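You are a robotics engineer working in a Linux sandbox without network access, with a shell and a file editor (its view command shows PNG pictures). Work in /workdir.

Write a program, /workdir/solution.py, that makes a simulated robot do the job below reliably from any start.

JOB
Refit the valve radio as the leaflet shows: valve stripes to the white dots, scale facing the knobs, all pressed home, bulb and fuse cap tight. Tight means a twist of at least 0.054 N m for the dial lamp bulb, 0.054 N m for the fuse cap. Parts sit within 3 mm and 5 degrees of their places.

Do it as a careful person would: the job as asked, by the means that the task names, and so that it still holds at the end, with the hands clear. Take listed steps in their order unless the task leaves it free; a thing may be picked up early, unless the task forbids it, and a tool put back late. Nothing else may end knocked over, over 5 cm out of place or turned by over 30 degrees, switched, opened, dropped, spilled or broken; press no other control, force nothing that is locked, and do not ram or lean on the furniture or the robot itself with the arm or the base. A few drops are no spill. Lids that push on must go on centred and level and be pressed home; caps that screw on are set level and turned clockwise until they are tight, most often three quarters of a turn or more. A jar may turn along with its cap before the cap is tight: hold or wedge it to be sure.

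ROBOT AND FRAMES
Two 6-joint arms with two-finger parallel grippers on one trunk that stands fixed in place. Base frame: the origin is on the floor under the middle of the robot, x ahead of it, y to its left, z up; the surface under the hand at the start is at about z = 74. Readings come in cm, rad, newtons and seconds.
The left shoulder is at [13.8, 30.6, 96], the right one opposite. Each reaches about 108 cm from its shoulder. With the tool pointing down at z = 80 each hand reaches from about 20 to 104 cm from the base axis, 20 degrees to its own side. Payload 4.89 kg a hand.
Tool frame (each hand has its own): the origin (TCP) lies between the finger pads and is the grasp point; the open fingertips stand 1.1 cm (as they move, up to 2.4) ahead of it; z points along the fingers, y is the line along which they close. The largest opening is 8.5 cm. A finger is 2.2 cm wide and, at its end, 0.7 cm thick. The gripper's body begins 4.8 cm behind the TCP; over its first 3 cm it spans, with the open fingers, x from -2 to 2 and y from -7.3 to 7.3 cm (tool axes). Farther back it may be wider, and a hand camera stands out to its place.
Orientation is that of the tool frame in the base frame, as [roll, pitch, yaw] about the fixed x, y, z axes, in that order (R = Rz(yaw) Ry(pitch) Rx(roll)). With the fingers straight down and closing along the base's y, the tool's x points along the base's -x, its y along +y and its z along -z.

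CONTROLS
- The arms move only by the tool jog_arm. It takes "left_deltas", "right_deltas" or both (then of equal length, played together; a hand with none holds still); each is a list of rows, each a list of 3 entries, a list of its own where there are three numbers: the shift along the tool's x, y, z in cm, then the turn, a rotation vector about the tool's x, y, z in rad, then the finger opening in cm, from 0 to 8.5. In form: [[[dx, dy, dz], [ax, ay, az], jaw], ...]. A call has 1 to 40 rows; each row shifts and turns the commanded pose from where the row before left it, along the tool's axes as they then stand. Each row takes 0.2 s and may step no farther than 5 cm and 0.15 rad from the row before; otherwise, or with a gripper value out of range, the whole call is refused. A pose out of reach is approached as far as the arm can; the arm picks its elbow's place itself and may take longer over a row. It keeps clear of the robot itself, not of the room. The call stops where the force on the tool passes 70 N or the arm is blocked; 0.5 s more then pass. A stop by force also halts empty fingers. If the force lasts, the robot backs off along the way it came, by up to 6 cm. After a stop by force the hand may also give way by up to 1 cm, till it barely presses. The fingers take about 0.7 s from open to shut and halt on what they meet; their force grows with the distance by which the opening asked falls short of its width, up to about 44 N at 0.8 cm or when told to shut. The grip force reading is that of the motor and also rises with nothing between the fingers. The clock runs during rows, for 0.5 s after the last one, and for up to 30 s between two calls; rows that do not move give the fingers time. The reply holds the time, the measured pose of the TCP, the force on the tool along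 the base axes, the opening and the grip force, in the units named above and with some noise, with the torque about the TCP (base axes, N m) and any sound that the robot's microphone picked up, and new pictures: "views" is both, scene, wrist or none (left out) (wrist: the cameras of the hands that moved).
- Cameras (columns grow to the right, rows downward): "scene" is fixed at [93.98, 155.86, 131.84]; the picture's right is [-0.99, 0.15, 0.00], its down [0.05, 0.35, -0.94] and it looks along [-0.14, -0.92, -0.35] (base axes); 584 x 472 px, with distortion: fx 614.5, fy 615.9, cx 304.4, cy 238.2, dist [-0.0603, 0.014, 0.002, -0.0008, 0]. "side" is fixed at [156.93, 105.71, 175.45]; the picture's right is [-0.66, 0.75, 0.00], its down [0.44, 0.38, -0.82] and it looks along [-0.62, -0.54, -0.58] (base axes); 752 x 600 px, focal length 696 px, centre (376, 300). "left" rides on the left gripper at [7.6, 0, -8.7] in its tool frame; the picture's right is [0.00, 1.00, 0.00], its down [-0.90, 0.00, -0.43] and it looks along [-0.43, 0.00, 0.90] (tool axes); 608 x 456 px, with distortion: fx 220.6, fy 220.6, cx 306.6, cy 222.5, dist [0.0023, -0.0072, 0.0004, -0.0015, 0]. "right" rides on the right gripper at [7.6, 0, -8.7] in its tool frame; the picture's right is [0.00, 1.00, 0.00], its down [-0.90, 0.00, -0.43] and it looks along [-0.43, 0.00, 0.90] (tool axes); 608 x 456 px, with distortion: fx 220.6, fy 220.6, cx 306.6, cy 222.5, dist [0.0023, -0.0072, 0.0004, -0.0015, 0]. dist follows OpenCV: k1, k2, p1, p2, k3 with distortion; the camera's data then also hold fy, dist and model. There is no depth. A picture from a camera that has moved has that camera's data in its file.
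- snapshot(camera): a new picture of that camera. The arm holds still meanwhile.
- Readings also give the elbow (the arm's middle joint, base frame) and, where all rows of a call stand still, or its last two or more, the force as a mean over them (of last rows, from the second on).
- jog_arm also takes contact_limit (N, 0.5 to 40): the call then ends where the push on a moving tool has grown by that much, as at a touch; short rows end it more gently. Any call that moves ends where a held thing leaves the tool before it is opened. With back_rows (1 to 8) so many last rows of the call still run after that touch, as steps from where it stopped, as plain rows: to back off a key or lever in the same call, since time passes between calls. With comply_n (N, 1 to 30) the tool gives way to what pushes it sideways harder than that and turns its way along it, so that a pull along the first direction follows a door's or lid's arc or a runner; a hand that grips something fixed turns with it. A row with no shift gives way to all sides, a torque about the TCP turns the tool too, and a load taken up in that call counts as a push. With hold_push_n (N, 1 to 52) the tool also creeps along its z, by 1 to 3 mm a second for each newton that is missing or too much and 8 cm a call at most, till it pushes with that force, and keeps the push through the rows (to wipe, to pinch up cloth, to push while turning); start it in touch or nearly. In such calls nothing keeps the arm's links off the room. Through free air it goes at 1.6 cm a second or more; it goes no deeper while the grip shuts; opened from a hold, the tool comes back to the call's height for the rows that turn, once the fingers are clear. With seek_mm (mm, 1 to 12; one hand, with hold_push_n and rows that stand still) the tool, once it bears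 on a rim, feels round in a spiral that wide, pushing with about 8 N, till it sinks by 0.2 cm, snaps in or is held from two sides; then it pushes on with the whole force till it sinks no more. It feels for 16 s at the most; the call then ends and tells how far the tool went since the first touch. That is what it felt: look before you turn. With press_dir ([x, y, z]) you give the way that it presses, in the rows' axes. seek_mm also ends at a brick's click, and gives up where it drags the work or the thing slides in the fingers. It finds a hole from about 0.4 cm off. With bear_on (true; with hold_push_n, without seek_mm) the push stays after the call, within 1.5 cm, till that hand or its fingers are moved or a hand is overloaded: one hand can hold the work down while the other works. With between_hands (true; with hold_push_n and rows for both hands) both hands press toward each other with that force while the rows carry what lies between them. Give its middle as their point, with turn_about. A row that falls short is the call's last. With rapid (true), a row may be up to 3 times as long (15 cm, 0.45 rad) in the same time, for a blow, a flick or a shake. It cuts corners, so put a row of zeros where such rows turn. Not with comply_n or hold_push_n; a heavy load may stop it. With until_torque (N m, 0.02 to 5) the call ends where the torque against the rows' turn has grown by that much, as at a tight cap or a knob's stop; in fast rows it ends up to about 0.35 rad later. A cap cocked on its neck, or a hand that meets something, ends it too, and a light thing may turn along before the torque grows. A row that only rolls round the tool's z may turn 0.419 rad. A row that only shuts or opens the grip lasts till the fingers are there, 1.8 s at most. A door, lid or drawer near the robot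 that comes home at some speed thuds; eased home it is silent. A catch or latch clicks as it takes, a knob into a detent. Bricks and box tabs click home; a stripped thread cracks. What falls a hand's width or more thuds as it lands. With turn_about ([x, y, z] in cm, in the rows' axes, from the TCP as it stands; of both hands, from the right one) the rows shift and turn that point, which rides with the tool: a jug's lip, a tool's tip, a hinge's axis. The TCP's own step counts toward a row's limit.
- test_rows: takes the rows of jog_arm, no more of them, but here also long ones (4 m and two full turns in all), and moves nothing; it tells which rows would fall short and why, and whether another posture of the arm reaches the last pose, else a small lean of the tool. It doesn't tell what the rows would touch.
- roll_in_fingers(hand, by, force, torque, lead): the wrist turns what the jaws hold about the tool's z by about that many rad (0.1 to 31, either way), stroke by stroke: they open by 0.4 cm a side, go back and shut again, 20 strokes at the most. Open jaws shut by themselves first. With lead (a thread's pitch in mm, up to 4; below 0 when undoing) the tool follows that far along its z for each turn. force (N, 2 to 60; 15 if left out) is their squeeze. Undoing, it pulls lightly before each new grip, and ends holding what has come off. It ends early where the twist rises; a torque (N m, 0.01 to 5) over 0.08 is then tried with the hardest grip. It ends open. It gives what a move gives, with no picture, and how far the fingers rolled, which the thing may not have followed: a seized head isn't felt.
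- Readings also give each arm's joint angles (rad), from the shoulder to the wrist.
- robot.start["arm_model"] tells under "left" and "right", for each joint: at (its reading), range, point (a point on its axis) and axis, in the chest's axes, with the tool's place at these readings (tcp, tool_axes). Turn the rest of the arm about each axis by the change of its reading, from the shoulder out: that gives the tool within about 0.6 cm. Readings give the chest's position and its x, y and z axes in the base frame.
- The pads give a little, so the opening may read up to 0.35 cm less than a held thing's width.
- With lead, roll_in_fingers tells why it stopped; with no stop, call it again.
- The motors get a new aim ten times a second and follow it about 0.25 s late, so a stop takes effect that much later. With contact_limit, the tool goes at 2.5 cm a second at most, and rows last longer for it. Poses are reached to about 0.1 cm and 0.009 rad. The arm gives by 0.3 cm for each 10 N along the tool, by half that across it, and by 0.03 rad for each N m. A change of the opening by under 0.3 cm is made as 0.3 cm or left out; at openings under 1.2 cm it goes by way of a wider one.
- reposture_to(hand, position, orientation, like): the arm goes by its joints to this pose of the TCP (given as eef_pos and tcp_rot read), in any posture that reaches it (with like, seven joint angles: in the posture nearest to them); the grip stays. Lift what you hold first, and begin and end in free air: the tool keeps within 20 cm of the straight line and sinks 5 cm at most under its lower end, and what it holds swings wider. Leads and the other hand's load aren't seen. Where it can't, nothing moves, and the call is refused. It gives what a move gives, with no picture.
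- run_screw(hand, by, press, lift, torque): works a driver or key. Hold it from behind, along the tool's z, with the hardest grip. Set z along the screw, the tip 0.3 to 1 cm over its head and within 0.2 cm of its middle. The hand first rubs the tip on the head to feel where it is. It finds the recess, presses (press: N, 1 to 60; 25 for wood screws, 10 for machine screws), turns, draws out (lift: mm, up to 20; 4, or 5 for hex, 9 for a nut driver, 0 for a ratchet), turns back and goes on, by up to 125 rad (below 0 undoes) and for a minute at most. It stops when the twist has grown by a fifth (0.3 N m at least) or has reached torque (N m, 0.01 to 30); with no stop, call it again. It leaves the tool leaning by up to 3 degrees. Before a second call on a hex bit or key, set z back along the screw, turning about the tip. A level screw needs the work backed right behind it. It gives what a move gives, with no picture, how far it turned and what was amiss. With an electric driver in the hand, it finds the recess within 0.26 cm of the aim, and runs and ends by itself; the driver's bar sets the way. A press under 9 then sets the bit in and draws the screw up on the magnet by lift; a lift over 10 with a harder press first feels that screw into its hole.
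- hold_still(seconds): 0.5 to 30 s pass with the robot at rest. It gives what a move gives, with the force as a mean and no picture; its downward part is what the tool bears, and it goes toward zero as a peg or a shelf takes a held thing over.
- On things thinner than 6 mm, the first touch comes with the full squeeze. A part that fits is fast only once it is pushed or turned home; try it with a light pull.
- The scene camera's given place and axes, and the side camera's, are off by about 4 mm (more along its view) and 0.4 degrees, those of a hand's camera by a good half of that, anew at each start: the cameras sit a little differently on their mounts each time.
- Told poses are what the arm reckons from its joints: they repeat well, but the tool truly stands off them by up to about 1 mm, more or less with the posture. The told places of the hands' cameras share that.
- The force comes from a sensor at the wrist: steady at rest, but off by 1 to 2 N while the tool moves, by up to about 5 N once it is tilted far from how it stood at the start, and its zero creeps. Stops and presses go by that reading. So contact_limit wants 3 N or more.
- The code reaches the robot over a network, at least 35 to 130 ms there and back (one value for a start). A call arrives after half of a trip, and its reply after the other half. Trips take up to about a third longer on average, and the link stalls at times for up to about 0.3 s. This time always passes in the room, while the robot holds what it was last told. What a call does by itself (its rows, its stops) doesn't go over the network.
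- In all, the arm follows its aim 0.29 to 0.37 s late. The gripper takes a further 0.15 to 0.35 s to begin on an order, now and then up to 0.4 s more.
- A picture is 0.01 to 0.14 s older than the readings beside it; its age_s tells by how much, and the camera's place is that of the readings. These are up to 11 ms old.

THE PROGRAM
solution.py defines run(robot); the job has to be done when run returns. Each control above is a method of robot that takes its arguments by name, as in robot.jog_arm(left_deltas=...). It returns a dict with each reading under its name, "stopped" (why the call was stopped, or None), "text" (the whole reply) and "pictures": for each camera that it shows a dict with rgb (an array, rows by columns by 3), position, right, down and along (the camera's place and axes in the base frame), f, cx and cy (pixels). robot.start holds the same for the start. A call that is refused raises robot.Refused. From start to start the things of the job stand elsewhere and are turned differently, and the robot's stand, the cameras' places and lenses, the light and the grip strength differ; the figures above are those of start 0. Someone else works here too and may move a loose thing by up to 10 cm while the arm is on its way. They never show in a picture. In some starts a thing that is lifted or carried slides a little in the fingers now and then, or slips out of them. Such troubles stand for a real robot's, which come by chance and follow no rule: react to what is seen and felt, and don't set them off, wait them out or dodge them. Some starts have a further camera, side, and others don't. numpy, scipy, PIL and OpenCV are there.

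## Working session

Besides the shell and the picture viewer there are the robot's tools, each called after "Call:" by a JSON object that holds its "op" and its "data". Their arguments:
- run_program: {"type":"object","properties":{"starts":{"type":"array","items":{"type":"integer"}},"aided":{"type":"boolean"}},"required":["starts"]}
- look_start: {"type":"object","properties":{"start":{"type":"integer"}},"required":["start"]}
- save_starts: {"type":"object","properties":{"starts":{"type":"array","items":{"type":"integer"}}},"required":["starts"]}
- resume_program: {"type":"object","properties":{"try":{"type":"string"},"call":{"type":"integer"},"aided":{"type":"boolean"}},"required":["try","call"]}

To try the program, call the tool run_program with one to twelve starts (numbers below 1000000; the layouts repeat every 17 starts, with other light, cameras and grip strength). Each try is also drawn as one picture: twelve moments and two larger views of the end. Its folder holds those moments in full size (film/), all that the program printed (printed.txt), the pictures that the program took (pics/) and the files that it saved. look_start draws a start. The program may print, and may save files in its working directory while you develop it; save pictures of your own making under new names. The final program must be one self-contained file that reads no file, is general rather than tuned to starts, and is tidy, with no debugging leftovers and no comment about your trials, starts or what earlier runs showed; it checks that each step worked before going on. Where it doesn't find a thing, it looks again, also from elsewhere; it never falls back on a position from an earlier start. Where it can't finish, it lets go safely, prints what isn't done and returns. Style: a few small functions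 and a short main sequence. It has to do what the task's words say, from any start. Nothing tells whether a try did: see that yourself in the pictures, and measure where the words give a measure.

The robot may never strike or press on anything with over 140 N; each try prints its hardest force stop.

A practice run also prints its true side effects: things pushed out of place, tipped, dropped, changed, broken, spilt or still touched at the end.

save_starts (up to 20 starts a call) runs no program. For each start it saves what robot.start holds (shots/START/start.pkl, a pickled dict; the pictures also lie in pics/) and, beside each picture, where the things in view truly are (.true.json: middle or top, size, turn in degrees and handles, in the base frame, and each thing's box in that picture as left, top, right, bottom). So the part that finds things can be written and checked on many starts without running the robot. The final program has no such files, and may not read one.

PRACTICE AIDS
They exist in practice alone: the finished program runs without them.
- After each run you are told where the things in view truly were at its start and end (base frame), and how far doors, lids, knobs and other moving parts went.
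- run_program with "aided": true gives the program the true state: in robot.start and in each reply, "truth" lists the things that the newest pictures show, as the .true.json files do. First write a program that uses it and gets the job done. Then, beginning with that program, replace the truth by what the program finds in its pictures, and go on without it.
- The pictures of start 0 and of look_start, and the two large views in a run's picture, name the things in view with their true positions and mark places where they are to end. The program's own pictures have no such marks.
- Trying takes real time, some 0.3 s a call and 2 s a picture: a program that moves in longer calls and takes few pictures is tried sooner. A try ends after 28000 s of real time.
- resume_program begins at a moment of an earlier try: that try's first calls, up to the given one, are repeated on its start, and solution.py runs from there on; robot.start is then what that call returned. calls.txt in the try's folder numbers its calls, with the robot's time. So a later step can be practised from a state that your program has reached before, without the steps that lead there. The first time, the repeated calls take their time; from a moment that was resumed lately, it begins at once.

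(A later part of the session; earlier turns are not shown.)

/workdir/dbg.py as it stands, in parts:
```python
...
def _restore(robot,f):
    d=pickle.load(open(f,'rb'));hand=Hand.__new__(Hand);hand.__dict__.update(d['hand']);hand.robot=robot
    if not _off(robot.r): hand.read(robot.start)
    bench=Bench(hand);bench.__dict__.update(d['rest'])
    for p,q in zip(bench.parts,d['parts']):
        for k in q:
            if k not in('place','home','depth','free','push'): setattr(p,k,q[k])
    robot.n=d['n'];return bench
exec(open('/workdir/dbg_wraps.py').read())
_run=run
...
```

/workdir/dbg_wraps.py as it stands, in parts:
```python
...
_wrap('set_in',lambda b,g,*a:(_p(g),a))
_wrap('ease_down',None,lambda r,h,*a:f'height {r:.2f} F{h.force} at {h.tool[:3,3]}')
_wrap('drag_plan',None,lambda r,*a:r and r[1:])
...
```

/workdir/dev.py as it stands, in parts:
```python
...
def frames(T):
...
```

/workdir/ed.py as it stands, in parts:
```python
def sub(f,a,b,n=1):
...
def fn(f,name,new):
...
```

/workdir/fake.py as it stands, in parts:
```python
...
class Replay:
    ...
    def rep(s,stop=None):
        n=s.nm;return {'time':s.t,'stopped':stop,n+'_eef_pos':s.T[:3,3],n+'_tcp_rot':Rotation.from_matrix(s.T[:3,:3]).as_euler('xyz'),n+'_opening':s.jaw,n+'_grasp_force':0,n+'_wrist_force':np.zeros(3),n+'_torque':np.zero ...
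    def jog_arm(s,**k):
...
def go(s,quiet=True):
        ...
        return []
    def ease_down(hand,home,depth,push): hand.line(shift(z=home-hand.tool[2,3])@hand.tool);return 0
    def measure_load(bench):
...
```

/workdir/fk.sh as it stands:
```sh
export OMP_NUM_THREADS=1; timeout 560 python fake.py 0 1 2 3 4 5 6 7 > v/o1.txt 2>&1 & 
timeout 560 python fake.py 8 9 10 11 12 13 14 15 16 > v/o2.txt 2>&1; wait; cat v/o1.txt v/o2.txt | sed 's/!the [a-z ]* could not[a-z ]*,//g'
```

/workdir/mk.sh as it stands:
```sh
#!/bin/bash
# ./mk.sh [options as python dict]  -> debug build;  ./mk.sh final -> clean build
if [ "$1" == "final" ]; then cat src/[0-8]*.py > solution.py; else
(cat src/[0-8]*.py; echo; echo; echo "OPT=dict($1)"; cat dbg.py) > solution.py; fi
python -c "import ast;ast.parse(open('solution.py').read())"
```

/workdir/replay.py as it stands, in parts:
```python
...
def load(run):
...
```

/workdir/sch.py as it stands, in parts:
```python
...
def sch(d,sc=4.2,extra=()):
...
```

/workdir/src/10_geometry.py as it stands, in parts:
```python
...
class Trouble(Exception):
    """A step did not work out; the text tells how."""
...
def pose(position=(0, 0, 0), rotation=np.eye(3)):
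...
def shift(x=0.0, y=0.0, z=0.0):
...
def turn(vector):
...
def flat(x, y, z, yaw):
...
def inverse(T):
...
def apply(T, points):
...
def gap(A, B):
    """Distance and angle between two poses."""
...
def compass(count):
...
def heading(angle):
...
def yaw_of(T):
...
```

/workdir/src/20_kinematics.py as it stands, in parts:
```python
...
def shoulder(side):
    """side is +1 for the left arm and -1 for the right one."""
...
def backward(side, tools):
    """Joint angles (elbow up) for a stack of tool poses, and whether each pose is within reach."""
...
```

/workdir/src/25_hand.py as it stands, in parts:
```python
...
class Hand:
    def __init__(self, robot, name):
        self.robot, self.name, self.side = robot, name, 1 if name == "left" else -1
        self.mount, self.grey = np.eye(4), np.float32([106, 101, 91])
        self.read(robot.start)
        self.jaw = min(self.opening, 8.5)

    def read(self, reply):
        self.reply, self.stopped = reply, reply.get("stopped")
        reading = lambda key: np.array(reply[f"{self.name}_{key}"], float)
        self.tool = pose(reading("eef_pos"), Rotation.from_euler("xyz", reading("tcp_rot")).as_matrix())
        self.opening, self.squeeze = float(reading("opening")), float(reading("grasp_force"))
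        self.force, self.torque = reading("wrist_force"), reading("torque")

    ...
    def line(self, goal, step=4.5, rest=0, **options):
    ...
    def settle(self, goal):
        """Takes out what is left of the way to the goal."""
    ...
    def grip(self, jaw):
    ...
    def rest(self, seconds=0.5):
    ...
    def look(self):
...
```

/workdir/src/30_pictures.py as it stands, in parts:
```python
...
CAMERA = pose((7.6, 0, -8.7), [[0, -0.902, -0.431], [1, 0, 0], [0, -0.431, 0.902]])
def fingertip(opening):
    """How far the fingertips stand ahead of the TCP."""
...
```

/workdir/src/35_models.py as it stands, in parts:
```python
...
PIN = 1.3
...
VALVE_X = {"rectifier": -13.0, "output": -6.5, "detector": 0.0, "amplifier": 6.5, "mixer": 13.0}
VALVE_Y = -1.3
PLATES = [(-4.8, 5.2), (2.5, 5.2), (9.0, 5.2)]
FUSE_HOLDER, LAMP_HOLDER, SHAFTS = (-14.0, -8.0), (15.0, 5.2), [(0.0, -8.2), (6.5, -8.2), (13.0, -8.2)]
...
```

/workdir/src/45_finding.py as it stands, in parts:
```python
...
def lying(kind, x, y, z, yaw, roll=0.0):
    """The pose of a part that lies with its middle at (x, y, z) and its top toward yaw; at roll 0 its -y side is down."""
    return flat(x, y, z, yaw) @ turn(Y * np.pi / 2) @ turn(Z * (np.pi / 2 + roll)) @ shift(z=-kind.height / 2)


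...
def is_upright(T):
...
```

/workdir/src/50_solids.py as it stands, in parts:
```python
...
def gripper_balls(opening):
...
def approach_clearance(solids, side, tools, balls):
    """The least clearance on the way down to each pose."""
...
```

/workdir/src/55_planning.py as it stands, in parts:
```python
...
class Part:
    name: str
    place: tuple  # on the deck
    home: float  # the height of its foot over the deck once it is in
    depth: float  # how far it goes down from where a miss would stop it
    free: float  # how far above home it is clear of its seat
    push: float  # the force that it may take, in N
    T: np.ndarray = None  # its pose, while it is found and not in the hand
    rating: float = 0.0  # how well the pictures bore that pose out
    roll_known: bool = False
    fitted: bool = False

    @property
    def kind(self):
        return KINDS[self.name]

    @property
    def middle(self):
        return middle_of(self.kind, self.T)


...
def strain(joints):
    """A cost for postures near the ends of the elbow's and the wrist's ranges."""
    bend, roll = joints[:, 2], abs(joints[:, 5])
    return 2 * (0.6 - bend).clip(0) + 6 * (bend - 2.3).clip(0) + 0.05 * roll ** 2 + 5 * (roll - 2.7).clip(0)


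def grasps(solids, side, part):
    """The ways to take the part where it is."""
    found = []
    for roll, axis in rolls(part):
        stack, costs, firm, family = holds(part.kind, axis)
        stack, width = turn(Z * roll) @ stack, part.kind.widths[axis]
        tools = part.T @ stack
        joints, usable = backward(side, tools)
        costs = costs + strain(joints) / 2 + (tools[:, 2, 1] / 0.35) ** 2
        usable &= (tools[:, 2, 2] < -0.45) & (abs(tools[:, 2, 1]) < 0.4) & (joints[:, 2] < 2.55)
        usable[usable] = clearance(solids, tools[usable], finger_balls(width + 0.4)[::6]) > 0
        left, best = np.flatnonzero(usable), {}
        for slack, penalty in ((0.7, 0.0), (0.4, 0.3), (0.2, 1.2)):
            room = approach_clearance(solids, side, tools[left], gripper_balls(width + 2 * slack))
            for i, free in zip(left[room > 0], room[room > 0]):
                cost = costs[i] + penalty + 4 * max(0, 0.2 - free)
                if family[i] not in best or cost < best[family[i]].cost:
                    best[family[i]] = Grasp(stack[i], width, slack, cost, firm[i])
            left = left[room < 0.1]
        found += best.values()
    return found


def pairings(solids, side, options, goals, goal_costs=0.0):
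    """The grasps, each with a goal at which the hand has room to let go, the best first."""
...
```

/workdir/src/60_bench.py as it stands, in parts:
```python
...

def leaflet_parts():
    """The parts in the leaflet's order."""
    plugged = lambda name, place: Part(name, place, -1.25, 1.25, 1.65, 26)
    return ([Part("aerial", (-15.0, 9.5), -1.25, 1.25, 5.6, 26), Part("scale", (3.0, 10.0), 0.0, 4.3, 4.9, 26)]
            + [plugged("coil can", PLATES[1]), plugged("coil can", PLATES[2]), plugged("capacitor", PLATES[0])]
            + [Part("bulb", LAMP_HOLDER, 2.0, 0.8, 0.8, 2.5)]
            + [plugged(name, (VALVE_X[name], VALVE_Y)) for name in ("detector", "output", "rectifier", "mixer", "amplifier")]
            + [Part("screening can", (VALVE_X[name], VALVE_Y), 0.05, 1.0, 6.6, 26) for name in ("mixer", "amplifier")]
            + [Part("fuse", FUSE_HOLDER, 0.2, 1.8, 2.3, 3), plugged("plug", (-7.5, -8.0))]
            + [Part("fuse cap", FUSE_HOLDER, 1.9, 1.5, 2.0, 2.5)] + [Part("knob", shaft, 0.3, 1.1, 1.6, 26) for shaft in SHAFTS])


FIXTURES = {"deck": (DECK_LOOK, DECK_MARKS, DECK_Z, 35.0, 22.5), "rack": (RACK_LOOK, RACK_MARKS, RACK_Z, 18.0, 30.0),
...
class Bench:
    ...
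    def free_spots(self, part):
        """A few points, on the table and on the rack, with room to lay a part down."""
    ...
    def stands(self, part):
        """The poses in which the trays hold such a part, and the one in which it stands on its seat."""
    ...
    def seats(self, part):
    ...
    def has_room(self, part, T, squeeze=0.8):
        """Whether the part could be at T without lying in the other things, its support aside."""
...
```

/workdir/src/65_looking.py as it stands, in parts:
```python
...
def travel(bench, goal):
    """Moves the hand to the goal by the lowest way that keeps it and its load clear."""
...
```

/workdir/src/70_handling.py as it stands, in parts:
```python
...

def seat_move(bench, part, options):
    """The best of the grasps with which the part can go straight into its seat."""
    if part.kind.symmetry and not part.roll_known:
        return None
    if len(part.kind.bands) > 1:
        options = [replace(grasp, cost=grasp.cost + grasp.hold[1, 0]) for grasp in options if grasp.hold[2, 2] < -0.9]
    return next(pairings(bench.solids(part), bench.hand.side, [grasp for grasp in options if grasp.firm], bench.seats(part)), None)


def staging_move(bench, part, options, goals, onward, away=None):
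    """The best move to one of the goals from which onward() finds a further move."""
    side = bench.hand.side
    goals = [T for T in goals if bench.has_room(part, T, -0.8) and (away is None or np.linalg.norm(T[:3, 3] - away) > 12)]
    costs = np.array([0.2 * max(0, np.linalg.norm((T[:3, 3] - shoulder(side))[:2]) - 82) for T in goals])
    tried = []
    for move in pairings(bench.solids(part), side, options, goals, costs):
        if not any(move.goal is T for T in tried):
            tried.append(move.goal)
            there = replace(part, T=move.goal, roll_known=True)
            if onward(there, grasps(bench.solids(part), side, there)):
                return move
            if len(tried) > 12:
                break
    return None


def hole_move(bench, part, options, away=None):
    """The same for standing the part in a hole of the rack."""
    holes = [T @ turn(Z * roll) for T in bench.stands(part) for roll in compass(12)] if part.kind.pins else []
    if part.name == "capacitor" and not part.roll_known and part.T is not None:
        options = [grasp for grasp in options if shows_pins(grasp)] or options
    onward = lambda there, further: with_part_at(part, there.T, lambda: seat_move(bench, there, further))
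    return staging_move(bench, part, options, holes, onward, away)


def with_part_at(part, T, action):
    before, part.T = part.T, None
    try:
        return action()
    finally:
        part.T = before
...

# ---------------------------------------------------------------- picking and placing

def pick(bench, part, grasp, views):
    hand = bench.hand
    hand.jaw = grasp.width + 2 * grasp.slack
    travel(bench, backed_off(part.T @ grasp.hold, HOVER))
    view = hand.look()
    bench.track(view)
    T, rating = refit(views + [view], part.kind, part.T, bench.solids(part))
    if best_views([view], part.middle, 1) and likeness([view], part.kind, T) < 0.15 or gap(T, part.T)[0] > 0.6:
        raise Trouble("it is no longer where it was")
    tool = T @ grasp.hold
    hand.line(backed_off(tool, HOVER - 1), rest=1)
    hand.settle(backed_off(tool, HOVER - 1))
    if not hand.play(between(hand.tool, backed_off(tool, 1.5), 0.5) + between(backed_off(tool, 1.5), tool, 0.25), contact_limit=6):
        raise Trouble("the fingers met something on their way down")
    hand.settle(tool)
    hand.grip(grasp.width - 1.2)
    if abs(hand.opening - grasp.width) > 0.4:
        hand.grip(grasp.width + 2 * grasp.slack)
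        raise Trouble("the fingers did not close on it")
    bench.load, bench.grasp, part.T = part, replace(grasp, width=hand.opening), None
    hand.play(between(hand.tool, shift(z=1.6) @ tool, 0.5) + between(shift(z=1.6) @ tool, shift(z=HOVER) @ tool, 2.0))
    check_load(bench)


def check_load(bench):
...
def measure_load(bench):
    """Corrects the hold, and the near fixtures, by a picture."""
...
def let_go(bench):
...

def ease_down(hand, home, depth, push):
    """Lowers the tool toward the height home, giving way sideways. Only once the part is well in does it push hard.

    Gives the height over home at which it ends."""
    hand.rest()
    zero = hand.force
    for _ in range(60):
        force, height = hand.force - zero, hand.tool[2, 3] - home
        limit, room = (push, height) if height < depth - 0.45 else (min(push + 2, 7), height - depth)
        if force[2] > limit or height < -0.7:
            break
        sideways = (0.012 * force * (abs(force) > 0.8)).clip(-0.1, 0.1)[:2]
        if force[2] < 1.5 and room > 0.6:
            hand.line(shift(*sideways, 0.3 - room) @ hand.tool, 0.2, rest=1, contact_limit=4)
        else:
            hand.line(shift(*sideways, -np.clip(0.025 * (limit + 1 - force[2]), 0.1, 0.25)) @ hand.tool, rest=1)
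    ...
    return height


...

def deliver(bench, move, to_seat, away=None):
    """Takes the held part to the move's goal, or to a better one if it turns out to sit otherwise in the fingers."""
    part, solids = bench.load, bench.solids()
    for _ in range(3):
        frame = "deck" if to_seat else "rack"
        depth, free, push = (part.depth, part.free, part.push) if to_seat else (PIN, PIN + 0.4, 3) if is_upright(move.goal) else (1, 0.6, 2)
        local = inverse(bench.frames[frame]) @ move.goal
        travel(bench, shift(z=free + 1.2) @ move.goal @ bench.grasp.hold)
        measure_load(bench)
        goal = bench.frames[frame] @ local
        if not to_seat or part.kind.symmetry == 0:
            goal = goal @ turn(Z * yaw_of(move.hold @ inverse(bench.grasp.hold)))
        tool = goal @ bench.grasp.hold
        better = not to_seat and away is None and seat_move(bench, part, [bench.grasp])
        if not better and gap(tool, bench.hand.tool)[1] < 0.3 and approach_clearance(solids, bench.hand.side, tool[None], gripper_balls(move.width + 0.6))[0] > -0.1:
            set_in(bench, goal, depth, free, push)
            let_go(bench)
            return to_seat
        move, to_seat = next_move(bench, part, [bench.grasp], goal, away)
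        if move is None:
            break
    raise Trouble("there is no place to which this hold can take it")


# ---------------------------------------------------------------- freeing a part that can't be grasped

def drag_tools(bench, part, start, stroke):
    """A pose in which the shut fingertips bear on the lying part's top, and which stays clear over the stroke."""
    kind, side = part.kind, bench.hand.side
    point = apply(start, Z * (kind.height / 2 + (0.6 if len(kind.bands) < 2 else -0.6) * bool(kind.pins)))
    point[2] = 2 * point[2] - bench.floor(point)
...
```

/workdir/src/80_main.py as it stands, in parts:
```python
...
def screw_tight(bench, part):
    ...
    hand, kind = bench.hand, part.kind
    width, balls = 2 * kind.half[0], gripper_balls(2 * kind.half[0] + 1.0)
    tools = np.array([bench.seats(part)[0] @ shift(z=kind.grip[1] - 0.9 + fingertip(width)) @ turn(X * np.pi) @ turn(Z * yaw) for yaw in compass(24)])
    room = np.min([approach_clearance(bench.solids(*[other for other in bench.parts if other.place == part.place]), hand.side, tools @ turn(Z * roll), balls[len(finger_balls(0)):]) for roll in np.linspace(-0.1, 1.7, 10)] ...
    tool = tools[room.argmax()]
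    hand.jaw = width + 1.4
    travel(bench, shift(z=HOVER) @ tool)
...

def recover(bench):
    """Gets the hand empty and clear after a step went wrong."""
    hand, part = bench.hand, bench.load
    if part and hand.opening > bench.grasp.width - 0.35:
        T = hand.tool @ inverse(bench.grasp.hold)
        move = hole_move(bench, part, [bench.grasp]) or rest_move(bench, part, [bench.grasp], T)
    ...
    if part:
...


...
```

```bash
cd /workdir
python - <<'EOF'
from ed import *
sub('55','''    push: float  # the force that it may take, in N
''','''    touch: float  # the force, in N, that tells of a miss
    pressed: bool = True  # whether it has to be pressed home
''')
sub('dbg.py',"'free','push')","'free','touch','pressed')")
fn('60','leaflet_parts','''
def leaflet_parts():
    """The parts in the leaflet's order."""
    plugged = lambda name, place, free=1.65: Part(name, place, -1.25, 1.25, free, 10)
    return ([plugged("aerial", (-15.0, 9.5), 5.6), Part("scale", (3.0, 10.0), 0.0, 4.3, 4.8, 2.2)]
            + [plugged("coil can", PLATES[1]), plugged("coil can", PLATES[2]), plugged("capacitor", PLATES[0])]
            + [Part("bulb", LAMP_HOLDER, 2.0, 0.8, 0.8, 2.5, False)]
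            + [plugged(name, (VALVE_X[name], VALVE_Y)) for name in ("detector", "output", "rectifier", "mixer", "amplifier")]
            + [Part("screening can", (VALVE_X[name], VALVE_Y), 0.05, 1.0, 6.6, 8) for name in ("mixer", "amplifier")]
            + [Part("fuse", FUSE_HOLDER, 0.2, 1.8, 2.3, 2.5, False), plugged("plug", (-7.5, -8.0))]
            + [Part("fuse cap", FUSE_HOLDER, 1.9, 1.5, 2.0, 2.5, False)] + [Part("knob", shaft, 0.3, 1.1, 1.6, 8) for shaft in SHAFTS])
''')
sub('25','''        self.reply, self.stopped = reply, reply.get("stopped")
''','''        self.reply, self.stopped = reply, reply.get("stopped")
        self.snaps += "snap" in "".join(line for line in reply["text"].splitlines() if line.startswith("heard"))
''')
sub('25','''        self.read(robot.start)
''','''        self.snaps = 0
        self.read(robot.start)
''')
sub('fake.py',"'pictures':{}}","'pictures':{},'text':''}")
sub('fake.py',"def ease_down(hand,home,depth,push): hand.line(shift(z=home-hand.tool[2,3])@hand.tool);return 0","def ease_down(hand,home,*a): hand.line(shift(z=home-hand.tool[2,3])@hand.tool);return 0,np.zeros(3)")
fn('70','ease_down','''
def ease_down(hand, home, depth, touch, push):
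    """Lowers the tool toward the height home, giving way sideways, till the force is touch or, once it is well in, push.

    Gives the height over home at which it ends, and the way from the TCP to where it then bears."""
    hand.rest()
    force0, torque0, snaps = hand.force, hand.torque, hand.snaps
    for _ in range(60):
        force, height = hand.force - force0, hand.tool[2, 3] - home
        limit, room = (push, height) if height < depth - 0.45 else (touch, height - depth)
        if force[2] > limit or height < -0.7 or hand.snaps > snaps and force[2] > 10:
            break
        sideways = (0.012 * force * (abs(force) > 0.8)).clip(-0.1, 0.1)[:2]
        if force[2] < 1.5 and room > 0.6:
            hand.line(shift(*sideways, 0.3 - room) @ hand.tool, 0.2, rest=1, contact_limit=4)
        else:
            hand.line(shift(*sideways, -np.clip(0.025 * (limit + 1 - force[2]), 0.1, 0.25)) @ hand.tool, rest=1)
    lever = 100 * np.cross(Z, hand.torque - torque0) / max(force[2], 1)
    hand.line(shift(z=0.022 * max(0, force[2] - 2)) @ hand.tool)
    return height, lever
''')
fn('70','set_in','''
def set_in(bench, goal, depth, free, touch, push):
    """Feels the held part into the place at goal. Where it lands on a rim, it tries away from a caught end, or round about."""
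    hand, offset = bench.hand, np.zeros(3)
    around = [radius * heading(angle + radius) for radius, count in ((0.2, 6), (0.38, 10)) for angle in compass(count)]
    for _ in range(17):
        tool = shift(*offset) @ goal @ bench.grasp.hold
        hand.line(shift(z=free) @ tool, 1.5, rest=1)
        hand.settle(shift(z=free) @ tool)
        height, lever = ease_down(hand, tool[2, 3], depth, touch, push)
        check_load(bench)
        if -0.5 < height < (depth - 0.45 if push > touch else 0.35):
            return
        hand.line(shift(z=free - height) @ hand.tool, 0.5)
        if height < depth - 0.45 or not around:
            break
        end = lever @ goal[:3, 0] if bench.load.kind.half[0] > 5 else 0
        offset = offset - 0.14 * np.sign(end) * goal[:3, 0] if abs(end) > 5 else around.pop(0)
    raise Trouble("it did not go in")


def from_above(bench, part, height, opening, rolls=(0,)):
    """The tool pose with the most room that has the fingertips at this height of the seated part."""
    side, solids = bench.hand.side, bench.solids(*[other for other in bench.parts if other.place == part.place])
    tools = np.array([bench.seats(part)[0] @ shift(z=height + fingertip(opening)) @ turn(X * np.pi) @ turn(Z * yaw) for yaw in compass(24)])
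    room = np.min([approach_clearance(solids, side, tools @ turn(Z * roll), gripper_balls(opening)) for roll in rolls], 0)
    if room.max() <= 0:
        raise Trouble("the hand has no room over it")
    return tools[np.argmax(room.clip(None, 1.0) - 0.05 * abs(backward(side, tools)[0][:, 5] - backward(side, bench.hand.tool[None])[0][0, 5]))]


def press_home(bench, part):
    """Presses on the part's top with shut fingers."""
    hand, tool = bench.hand, from_above(bench, part, part.kind.height, 0.0)
    hand.grip(0.0)
    travel(bench, shift(z=2.5) @ tool)
    hand.line(shift(z=1.0) @ tool, 0.5, rest=1, contact_limit=6)
    snaps = hand.snaps
    height, _ = ease_down(hand, tool[2, 3], 1.5, 15, 38)
    hand.line(shift(z=3) @ tool, 1.0)
    if hand.snaps == snaps and not -0.4 < height < 0.22:
        raise Trouble("it does not sit home")
''')
fn('70','deliver','''
def deliver(bench, move, to_seat, away=None):
    """Takes the held part to the move's goal, or to a better one if it turns out to sit otherwise in the fingers."""
    part, hand, solids = bench.load, bench.hand, bench.solids()
    for _ in range(3):
        frame = "deck" if to_seat else "rack"
        in_hole = is_upright(move.goal) and part.kind.pins
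        depth, free, touch = (part.depth, part.free, part.touch) if to_seat else (PIN, PIN + 0.4, 3) if in_hole else (1, 0.6, 2.2)
        push = touch if not (to_seat and part.pressed) else 27 if move.hold[2, 2] < -0.8 else 12
        local = inverse(bench.frames[frame]) @ move.goal
        travel(bench, shift(z=free + 1.2) @ move.goal @ bench.grasp.hold)
        measure_load(bench)
        goal = bench.frames[frame] @ local
        if not part.kind.square and not (to_seat and part.kind.symmetry):
            goal = goal @ turn(Z * yaw_of(move.hold @ inverse(bench.grasp.hold)))
        tool = goal @ bench.grasp.hold
        better = not to_seat and away is None and not move.knew_roll and seat_move(bench, part, [bench.grasp])
        room = approach_clearance(solids, hand.side, tool[None], gripper_balls(move.width + 0.6))[0]
        if not better and gap(tool, hand.tool)[1] < 0.3 and room > -0.1:
            snaps = hand.snaps
            set_in(bench, goal, depth, free, touch, push)
            let_go(bench)
            if to_seat and part.pressed and hand.snaps == snaps:
                press_home(bench, part)
            return to_seat
        move, to_seat = next_move(bench, part, [bench.grasp], goal, away)
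        if move is None:
            break
    raise Trouble("there is no place to which this hold can take it")
''')
sub('70',"better = not to_seat and away is None and not move.knew_roll and seat_move","better = not to_seat and away is None and part.name == \"capacitor\" and seat_move")
s=open('src/70_handling.py').read()
i=s.index('def seat_move');j=s.index('# ---------------------------------------------------------------- picking')
s=s[:i]+'''def seat_move(bench, part, options):
    """The best of the grasps with which the part can go straight into its seat."""
    if part.kind.symmetry and not part.roll_known:
        return None
    if len(part.kind.bands) > 1:
        options = [replace(grasp, cost=grasp.cost + (1 + grasp.hold[1, 0]) / 2) for grasp in options if grasp.hold[2, 2] < -0.9]
    return next(pairings(bench.solids(part), bench.hand.side, [grasp for grasp in options if grasp.firm], bench.seats(part)), None)


def staging_move(bench, part, options, goals, onward, away, limit):
    """The best move to one of the goals; its cost, which must be below the limit, includes that of the onward moves from there."""
    side, solids, best, tried = bench.hand.side, bench.solids(part), None, []
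    goals = [T for T in goals if bench.has_room(part, T, -0.8) and (away is None or np.linalg.norm(T[:3, 3] - away) > 12)]
    costs = np.array([1 + 0.2 * max(0, np.linalg.norm((T[:3, 3] - shoulder(side))[:2]) - 82) for T in goals])
    for move in pairings(solids, side, options, goals, costs):
        if move.cost > limit or len(tried) > (5 if best else 14):
            break
        if not any(move.goal is T for T in tried):
            tried.append(move.goal)
            here = part.T, part.roll_known
            part.T, part.roll_known = move.goal, True
            further = grasps(solids, side, part)
            for step in onward:
                after = step(bench, part, further)
                if after and move.cost + after.cost < limit:
                    best, limit = replace(move, cost=move.cost + after.cost), move.cost + after.cost - 0.3
                if after:
                    break
            part.T, part.roll_known = here
    return best


def hole_move(bench, part, options, away=None, limit=20.0):
    """The same for standing the part in a hole of the rack."""
    holes = [T @ turn(Z * roll) for T in bench.stands(part) for roll in compass(4 if part.name == "coil can" else 12)]
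    if part.name == "capacitor" and not part.roll_known:
        options = [grasp for grasp in options if shows_pins(grasp)] or options
    return staging_move(bench, part, options, holes, [seat_move], away, limit)


def shows_pins(grasp):
    eye = apply(grasp.hold, CAMERA[:3, 3])
    return np.hypot(eye[0], eye[1]) > 1.6 * eye[2]


def rest_move(bench, part, options, T, away=None, limit=20.0):
    """The same for laying the part, now at T, down elsewhere, turned about the upright only."""
    tilt = pose(rotation=T[:3, :3]) @ shift(z=-part.kind.height / 2)
    resting = shift(z=-min(apply(tilt, piece)[:, 2].min() for piece in part.kind.pieces)) @ tilt
    goals = [flat(*spot, yaw) @ resting for spot in bench.free_spots(part) for yaw in compass(12)]
    return staging_move(bench, part, options, goals, [seat_move, hole_move], away, limit)


def next_move(bench, part, options, T, away=None):
    """The first move on the cheapest way to the part's seat, and whether it ends there."""
    best = direct = seat_move(bench, part, options) if away is None else None
    best = hole_move(bench, part, options, away, best.cost - 1 if best else 20.0) or best
    if not (is_upright(T) and part.kind.pins):
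        best = rest_move(bench, part, options, T, away, best.cost - 1.5 if best else 20.0) or best
    return best, best is direct


'''+s[j:]
open('src/70_handling.py','w').write(s)
sub('70','''    return staging_move(bench, part, options, holes, [seat_move], away, limit)''','''    return staging_move(bench, part, options, holes if part.kind.pins else [], [seat_move], away, limit)''')
sub('45','''    return flat(x, y, z, yaw) @ turn(Y * np.pi / 2) @''','''    dip = 0.03 if len(kind.bands) > 1 and kind.half[0] < 1.42 else 0.0
    return flat(x, y, z + 2 * dip, yaw) @ turn(Y * (np.pi / 2 + dip)) @''')
sub('70','''    bench.load, bench.grasp, part.T = part, replace(grasp, width=hand.opening), None
''','''    bench.load, bench.grasp, part.T = part, replace(grasp, width=hand.opening), None
    bench.gripped = hand.look()
''')
sub('80','''    width, balls = 2 * kind.half[0], gripper_balls(2 * kind.half[0] + 1.0)
''','''    width = kind.widths[0]
''')
s=open('src/80_main.py').read();i=s.index('    tools = np.array([bench.seats');j=s.index('    hand.jaw = width + 1.4')
open('src/80_main.py','w').write(s[:i]+'    tool = from_above(bench, part, kind.grip[1] - 0.9, width + 0.8, np.linspace(-0.1, 1.7, 10))\n'+s[j:])
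sub('80','''            recover(bench)
''','''            try:
                recover(bench)
            except Trouble as trouble:
                print(f"{part.name}: {trouble}")
''')
sub('dbg_wraps.py',"f'height {r:.2f} F{h.force} at {h.tool[:3,3]}'","f'height {r[0]:.2f} lever {r[1][:2]} F{h.force} at {h.tool[:3,3]}'")
EOF
echo "_wrap('press_home',lambda *a:'')" >> dbg_wraps.py; bash fk.sh
```

```text
0 aer:30,!the hand has no room over it,30,!the hand has no room over it,30,!the hand has no room over it,FAIL coi:FAIL coi:50,0 cap:drag7,90,50 bul:60 det:30,0 out:50,0 rec:drag2,drag1,110,40,0 mix:drag5,drag1,90,40,0 amp:60,0 plu:drag2,75,60 t870 cpu90
UNREACHABLE ROW [106.24  42.27  80.49]
UNREACHABLE ROW [106.24  42.27  83.49]
1 aer:30 coi:drag1,drag3,110,40 coi:110,40 cap:30 bul:90,60 out:50,0 rec:mix30,drag3,drag1,drag2,90,50,0 amp:60,0 plu:50 t623 cpu33
2 aer:30 coi:40 cap:drag2,110,30 bul:90,60 det:60,0 out:30,0 rec:15 mix:drag5,75,30,0 amp:50,0 plu:30 fus:15 t586 cpu26
3 aer:40 coi:15 coi:60,0 cap:50 bul:50 det:130,50,0 out:60,0 rec:110,50,0 mix:60,0 amp:50,0 plu:drag1,drag3,50 fus:15 t578 cpu42
4 aer:15 coi:90,50 coi:40 cap:60 bul:90,60 out:drag2,drag3,130,40,0 rec:drag2,110,30,0 mix:drag2,130,40,0 amp:50,0 plu:30 fus:15 t634 cpu35
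5 aer:40 sca:30 coi:60 coi:75,30 cap:50 bul:FAIL det:60,15 out:90,50,15 rec:130,30,0 mix:60,15 amp:drag2,75,30,15 scr:15 scr:15 plu:FAIL kno:15 kno:15 kno:15 t639 cpu108
6 aer:30 coi:50 coi:90,40 cap:50 bul:60 det:60,0 out:15 rec:drag2,130,30,0 mix:drag3,130,50,0 amp:145,50,0 plu:FAIL fus:15 t603 cpu51
7 aer:30 coi:145,60 coi:FAIL cap:50 bul:90,60 det:60,0 out:30,0 rec:130,60,15 mix:30,0 amp:drag5,drag2,60,0 plu:130,40 fus:15 t661 cpu36
8 aer:30 coi:40 coi:60,0 cap:110,40 bul:60 out:60,0 rec:60,0 mix:drag1,drag13,60,0 amp:130,50,0 plu:50 t584 cpu37
9 aer:30 sca:30 coi:60 coi:50 cap:drag2,75,50 bul:90,60 det:60,15 out:60,15 rec:15 mix:50,15 amp:15 scr:15 scr:15 fus:15 plu:60,15 fus:15 kno:15 kno:15 kno:15 t565 cpu53
10 aer:30,!the hand has no room over it,30,!the hand has no room over it,30,!the hand has no room over it,FAIL coi:40 coi:90,50 cap:130,30 bul:60 det:out15,FAIL rec:110,40,0 mix:30,0 amp:drag2,110,50,0 plu:30 t832 cpu94
11 aer:30 coi:drag1,drag7,110,50 coi:110,50 cap:60 bul:90,60 det:75,30,0 out:75,60,0 rec:130,40,0 mix:75,60,0 amp:drag2,drag2,145,50,0 plu:75,50 t730 cpu48
12 aer:30 coi:60 coi:90,40 cap:40,0 bul:60 out:drag5,50,0 rec:110,40,0 mix:60,0 amp:50,0 fus:15 t568 cpu23
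UNREACHABLE ROW [107.2   42.3   80.37]
UNREACHABLE ROW [107.2   42.3   83.37]
13 aer:30 coi:drag7,90,30 coi:30 cap:40,0 bul:60 det:drag2,drag2,drag2,60,0 out:drag13,50,0 rec:15 mix:drag2,drag5,75,50,0 amp:60,0 plu:50 t647 cpu30
14 aer:30 coi:30 coi:drag1,50 cap:30 bul:60 det:60,0 out:drag2,drag10,130,50,0 rec:60,0 mix:drag2,60,0 amp:drag5,drag2,30,0 plu:drag2,90,50 fus:15 t615 cpu28
15 aer:30,!the hand has no room over it,30,!the hand has no room over it,30,!the hand has no room over it,FAIL coi:110,40 coi:30 cap:drag2,110,40 bul:det60,60 out:60,0 rec:110,50,0 plu:90,40 t774 cpu32
16 aer:30 coi:50 coi:90,50 cap:110,50 bul:60 det:40,0 out:60,0 rec:110,40,0 mix:30,0 amp:FAIL plu:50 fus:15 t577 cpu51
```

```bash
cd /workdir && python - <<'EOF'
from ed import *
sub('55','6 * (bend - 2.3).clip(0)','8 * (bend - 2.48).clip(0)')
sub('55','(joints[:, 2] < 2.55)','(joints[:, 2] < 2.6)')
fn('70','from_above','''
def from_above(bench, part, height, opening, rolls=(0,), tilts=(0,)):
    """A roomy tool pose that has the fingertips at this height of the seated part."""
    side, solids = bench.hand.side, bench.solids(*[other for other in bench.parts if other.place == part.place])
    for tilt in tilts:
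        tools = np.array([bench.seats(part)[0] @ flat(0, 0, height, yaw) @ turn(X * (np.pi + tilt)) @ shift(z=-fingertip(opening))
                          for yaw in compass(24)])
        room = np.min([approach_clearance(solids, side, tools @ turn(Z * roll), gripper_balls(opening)) for roll in rolls], 0)
        if room.max() > 0:
            wrist = backward(side, np.r_[tools, [bench.hand.tool]])[0][:, 5]
            return tools[np.argmax(np.where(room > 0, room.clip(None, 1.0), -9) - 0.05 * abs(wrist[:-1] - wrist[-1]))]
    raise Trouble("the hand has no room over it")
''')
sub('70','from_above(bench, part, part.kind.height, 0.0)','from_above(bench, part, part.kind.height, 0.0, tilts=(0, 0.15, 0.3))')
EOF
./mk.sh "upto=19"
```

```text
(no output)
```

Call:
{"op": "run_program", "data": {"starts": [12,9], "aided": true}}

```text
start 12: the program ran to its end; ended at 151 s after 75 calls; force stops 0; side effects: none; picture: runs/023_start12/film.png
truly, at the start (base frame, cm): radio chassis middle [73.4, 28.5, 78.8], turned -135.0 degrees; mains fuse middle [41.6, 16.6, 76.4], turned -132.0 degrees; tuning scale middle [41.2, 8.7, 81.2], turned 138.0 degrees; rectifier valve middle [102.2, 40.1, 75.5], turned -172.0 degrees; output valve middle [107.4, 53.1, 75.5], turned -45.0 degrees; detector valve middle [82.9, 52.8, 78.7], turned 164.0 degrees; amplifier valve middle [97.2, 34.7, 75.4], turned 26.0 degrees; mixer valve middle [72.3, 57.0, 75.4], turned -141.0 degrees; square coil can middle [73.3, 49.0, 75.5], turned 46.0 degrees; square coil can middle [76.7, 66.0, 75.5], turned -137.0 degrees; smoothing capacitor middle [87.7, 57.3, 78.6], turned -45.0 degrees; voltage plug middle [92.3, 61.6, 76.8], turned -72.0 degrees; telescopic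 aerial middle [102.7, 51.1, 80.1], turned -45.0 degrees; round screening can middle [57.4, 9.6, 79.5], turned -132.0 degrees; round screening can middle [53.2, 4.9, 79.5], turned -132.0 degrees; control knob middle [52.7, 13.4, 77.1], turned -132.0 degrees
truly, at the end (base frame, cm): radio chassis middle [73.4, 28.5, 78.8], turned -135.0 degrees; tuning scale middle [41.2, 8.7, 81.2], turned 138.0 degrees; rectifier valve middle [102.2, 40.1, 75.5], turned -172.0 degrees; output valve middle [107.4, 53.1, 75.5], turned -45.0 degrees; detector valve middle [82.9, 52.8, 78.7], turned 164.0 degrees; amplifier valve middle [97.2, 34.7, 75.4], turned 26.0 degrees; mixer valve middle [72.3, 57.0, 75.4], turned -141.0 degrees; square coil can middle [73.3, 49.0, 75.5], turned 46.0 degrees; square coil can middle [76.7, 66.0, 75.5], turned -137.0 degrees; smoothing capacitor middle [87.7, 57.3, 78.6], turned -45.0 degrees; voltage plug middle [92.3, 61.6, 76.8], turned -72.0 degrees; telescopic aerial middle [90.7, 32.4, 82.3], turned -87.0 degrees; round screening can middle [57.4, 9.6, 79.5], turned -132.0 degrees; round screening can middle [53.2, 4.9, 79.5], turned -132.0 degrees; control knob middle [52.7, 13.4, 77.1], turned -132.0 degrees; control knob middle [49.1, 9.3, 77.1], turned -132.0 degrees
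", line 17, in _fit
  File "solution.py", line 1740, in _dump
    pickle.dump(d,open(f'state_{tag}.pkl','wb'));bench.hand.robot,bench.hand.reply=r,rep
    ~~~~~~~~~~~^^^^^^^^^^^^^^^^^^^^^^^^^^^^^^^^^
_pickle.PicklingError: Can't pickle <class '<run_path>.View'>: import of module '<run_path>' failed

calls 75 time 150.7 cpu 38

start 9: the program ran to its end; ended at 165 s after 87 calls; force stops 0; side effects: none; picture: runs/023_start9/film.png
truly, at the start (base frame, cm): radio chassis middle [69.9, -32.9, 78.8], turned 94.0 degrees; mains fuse middle [40.8, -24.5, 76.4], turned -176.0 degrees; tuning scale middle [35.0, -30.0, 81.2], turned 94.0 degrees; rectifier valve middle [102.5, -41.5, 79.6], turned -90.0 degrees; output valve middle [110.6, -48.4, 75.5], turned -25.0 degrees; detector valve middle [85.5, -41.4, 75.4], turned -122.0 degrees; amplifier valve middle [102.8, -34.3, 78.7], turned 57.0 degrees; mixer valve middle [102.0, -53.7, 75.4], turned 101.0 degrees; square coil can middle [91.5, -12.3, 75.5], turned -35.0 degrees; square coil can middle [87.7, -49.6, 75.5], turned -106.0 degrees; smoothing capacitor middle [91.1, -42.8, 75.5], turned -117.0 degrees; voltage plug middle [89.5, -23.9, 75.0], turned 22.0 degrees; telescopic aerial middle [108.8, -41.5, 80.1], turned -90.0 degrees; round screening can middle [47.2, -40.6, 79.5], turned -176.0 degrees; round screening can middle [41.0, -41.1, 79.5], turned -176.0 degrees; control knob middle [46.5, -34.6, 77.1], turned -176.0 degrees
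truly, at the end (base frame, cm): radio chassis middle [69.9, -32.9, 78.8], turned 94.0 degrees; mains fuse middle [40.8, -24.5, 76.4], turned -176.0 degrees; tuning scale middle [35.0, -30.0, 81.2], turned 94.0 degrees; rectifier valve middle [102.5, -41.5, 79.6], turned -90.0 degrees; output valve middle [110.6, -48.4, 75.5], turned -25.0 degrees; detector valve middle [85.5, -41.4, 75.4], turned -122.0 degrees; amplifier valve middle [102.8, -34.3, 78.7], turned 57.0 degrees; mixer valve middle [102.0, -53.7, 75.4], turned 101.0 degrees; square coil can middle [91.5, -12.3, 75.5], turned -35.0 degrees; square coil can middle [87.7, -49.6, 75.5], turned -106.0 degrees; smoothing capacitor middle [91.1, -42.8, 75.5], turned -117.0 degrees; voltage plug middle [89.5, -23.9, 75.0], turned 22.0 degrees; telescopic aerial middle [61.7, -48.6, 82.4], turned -92.0 degrees; round screening can middle [47.2, -40.6, 79.5], turned -176.0 degrees; round screening can middle [41.0, -41.1, 79.5], turned -176.0 degrees; control knob middle [46.5, -34.6, 77.1], turned -176.0 degrees
", line 17, in _fit
  File "solution.py", line 1740, in _dump
    pickle.dump(d,open(f'state_{tag}.pkl','wb'));bench.hand.robot,bench.hand.reply=r,rep
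    ~~~~~~~~~~~^^^^^^^^^^^^^^^^^^^^^^^^^^^^^^^^^
_pickle.PicklingError: Can't pickle <class '<run_path>.View'>: import of module '<run_path>' failed

calls 87 time 164.7 cpu 37
```

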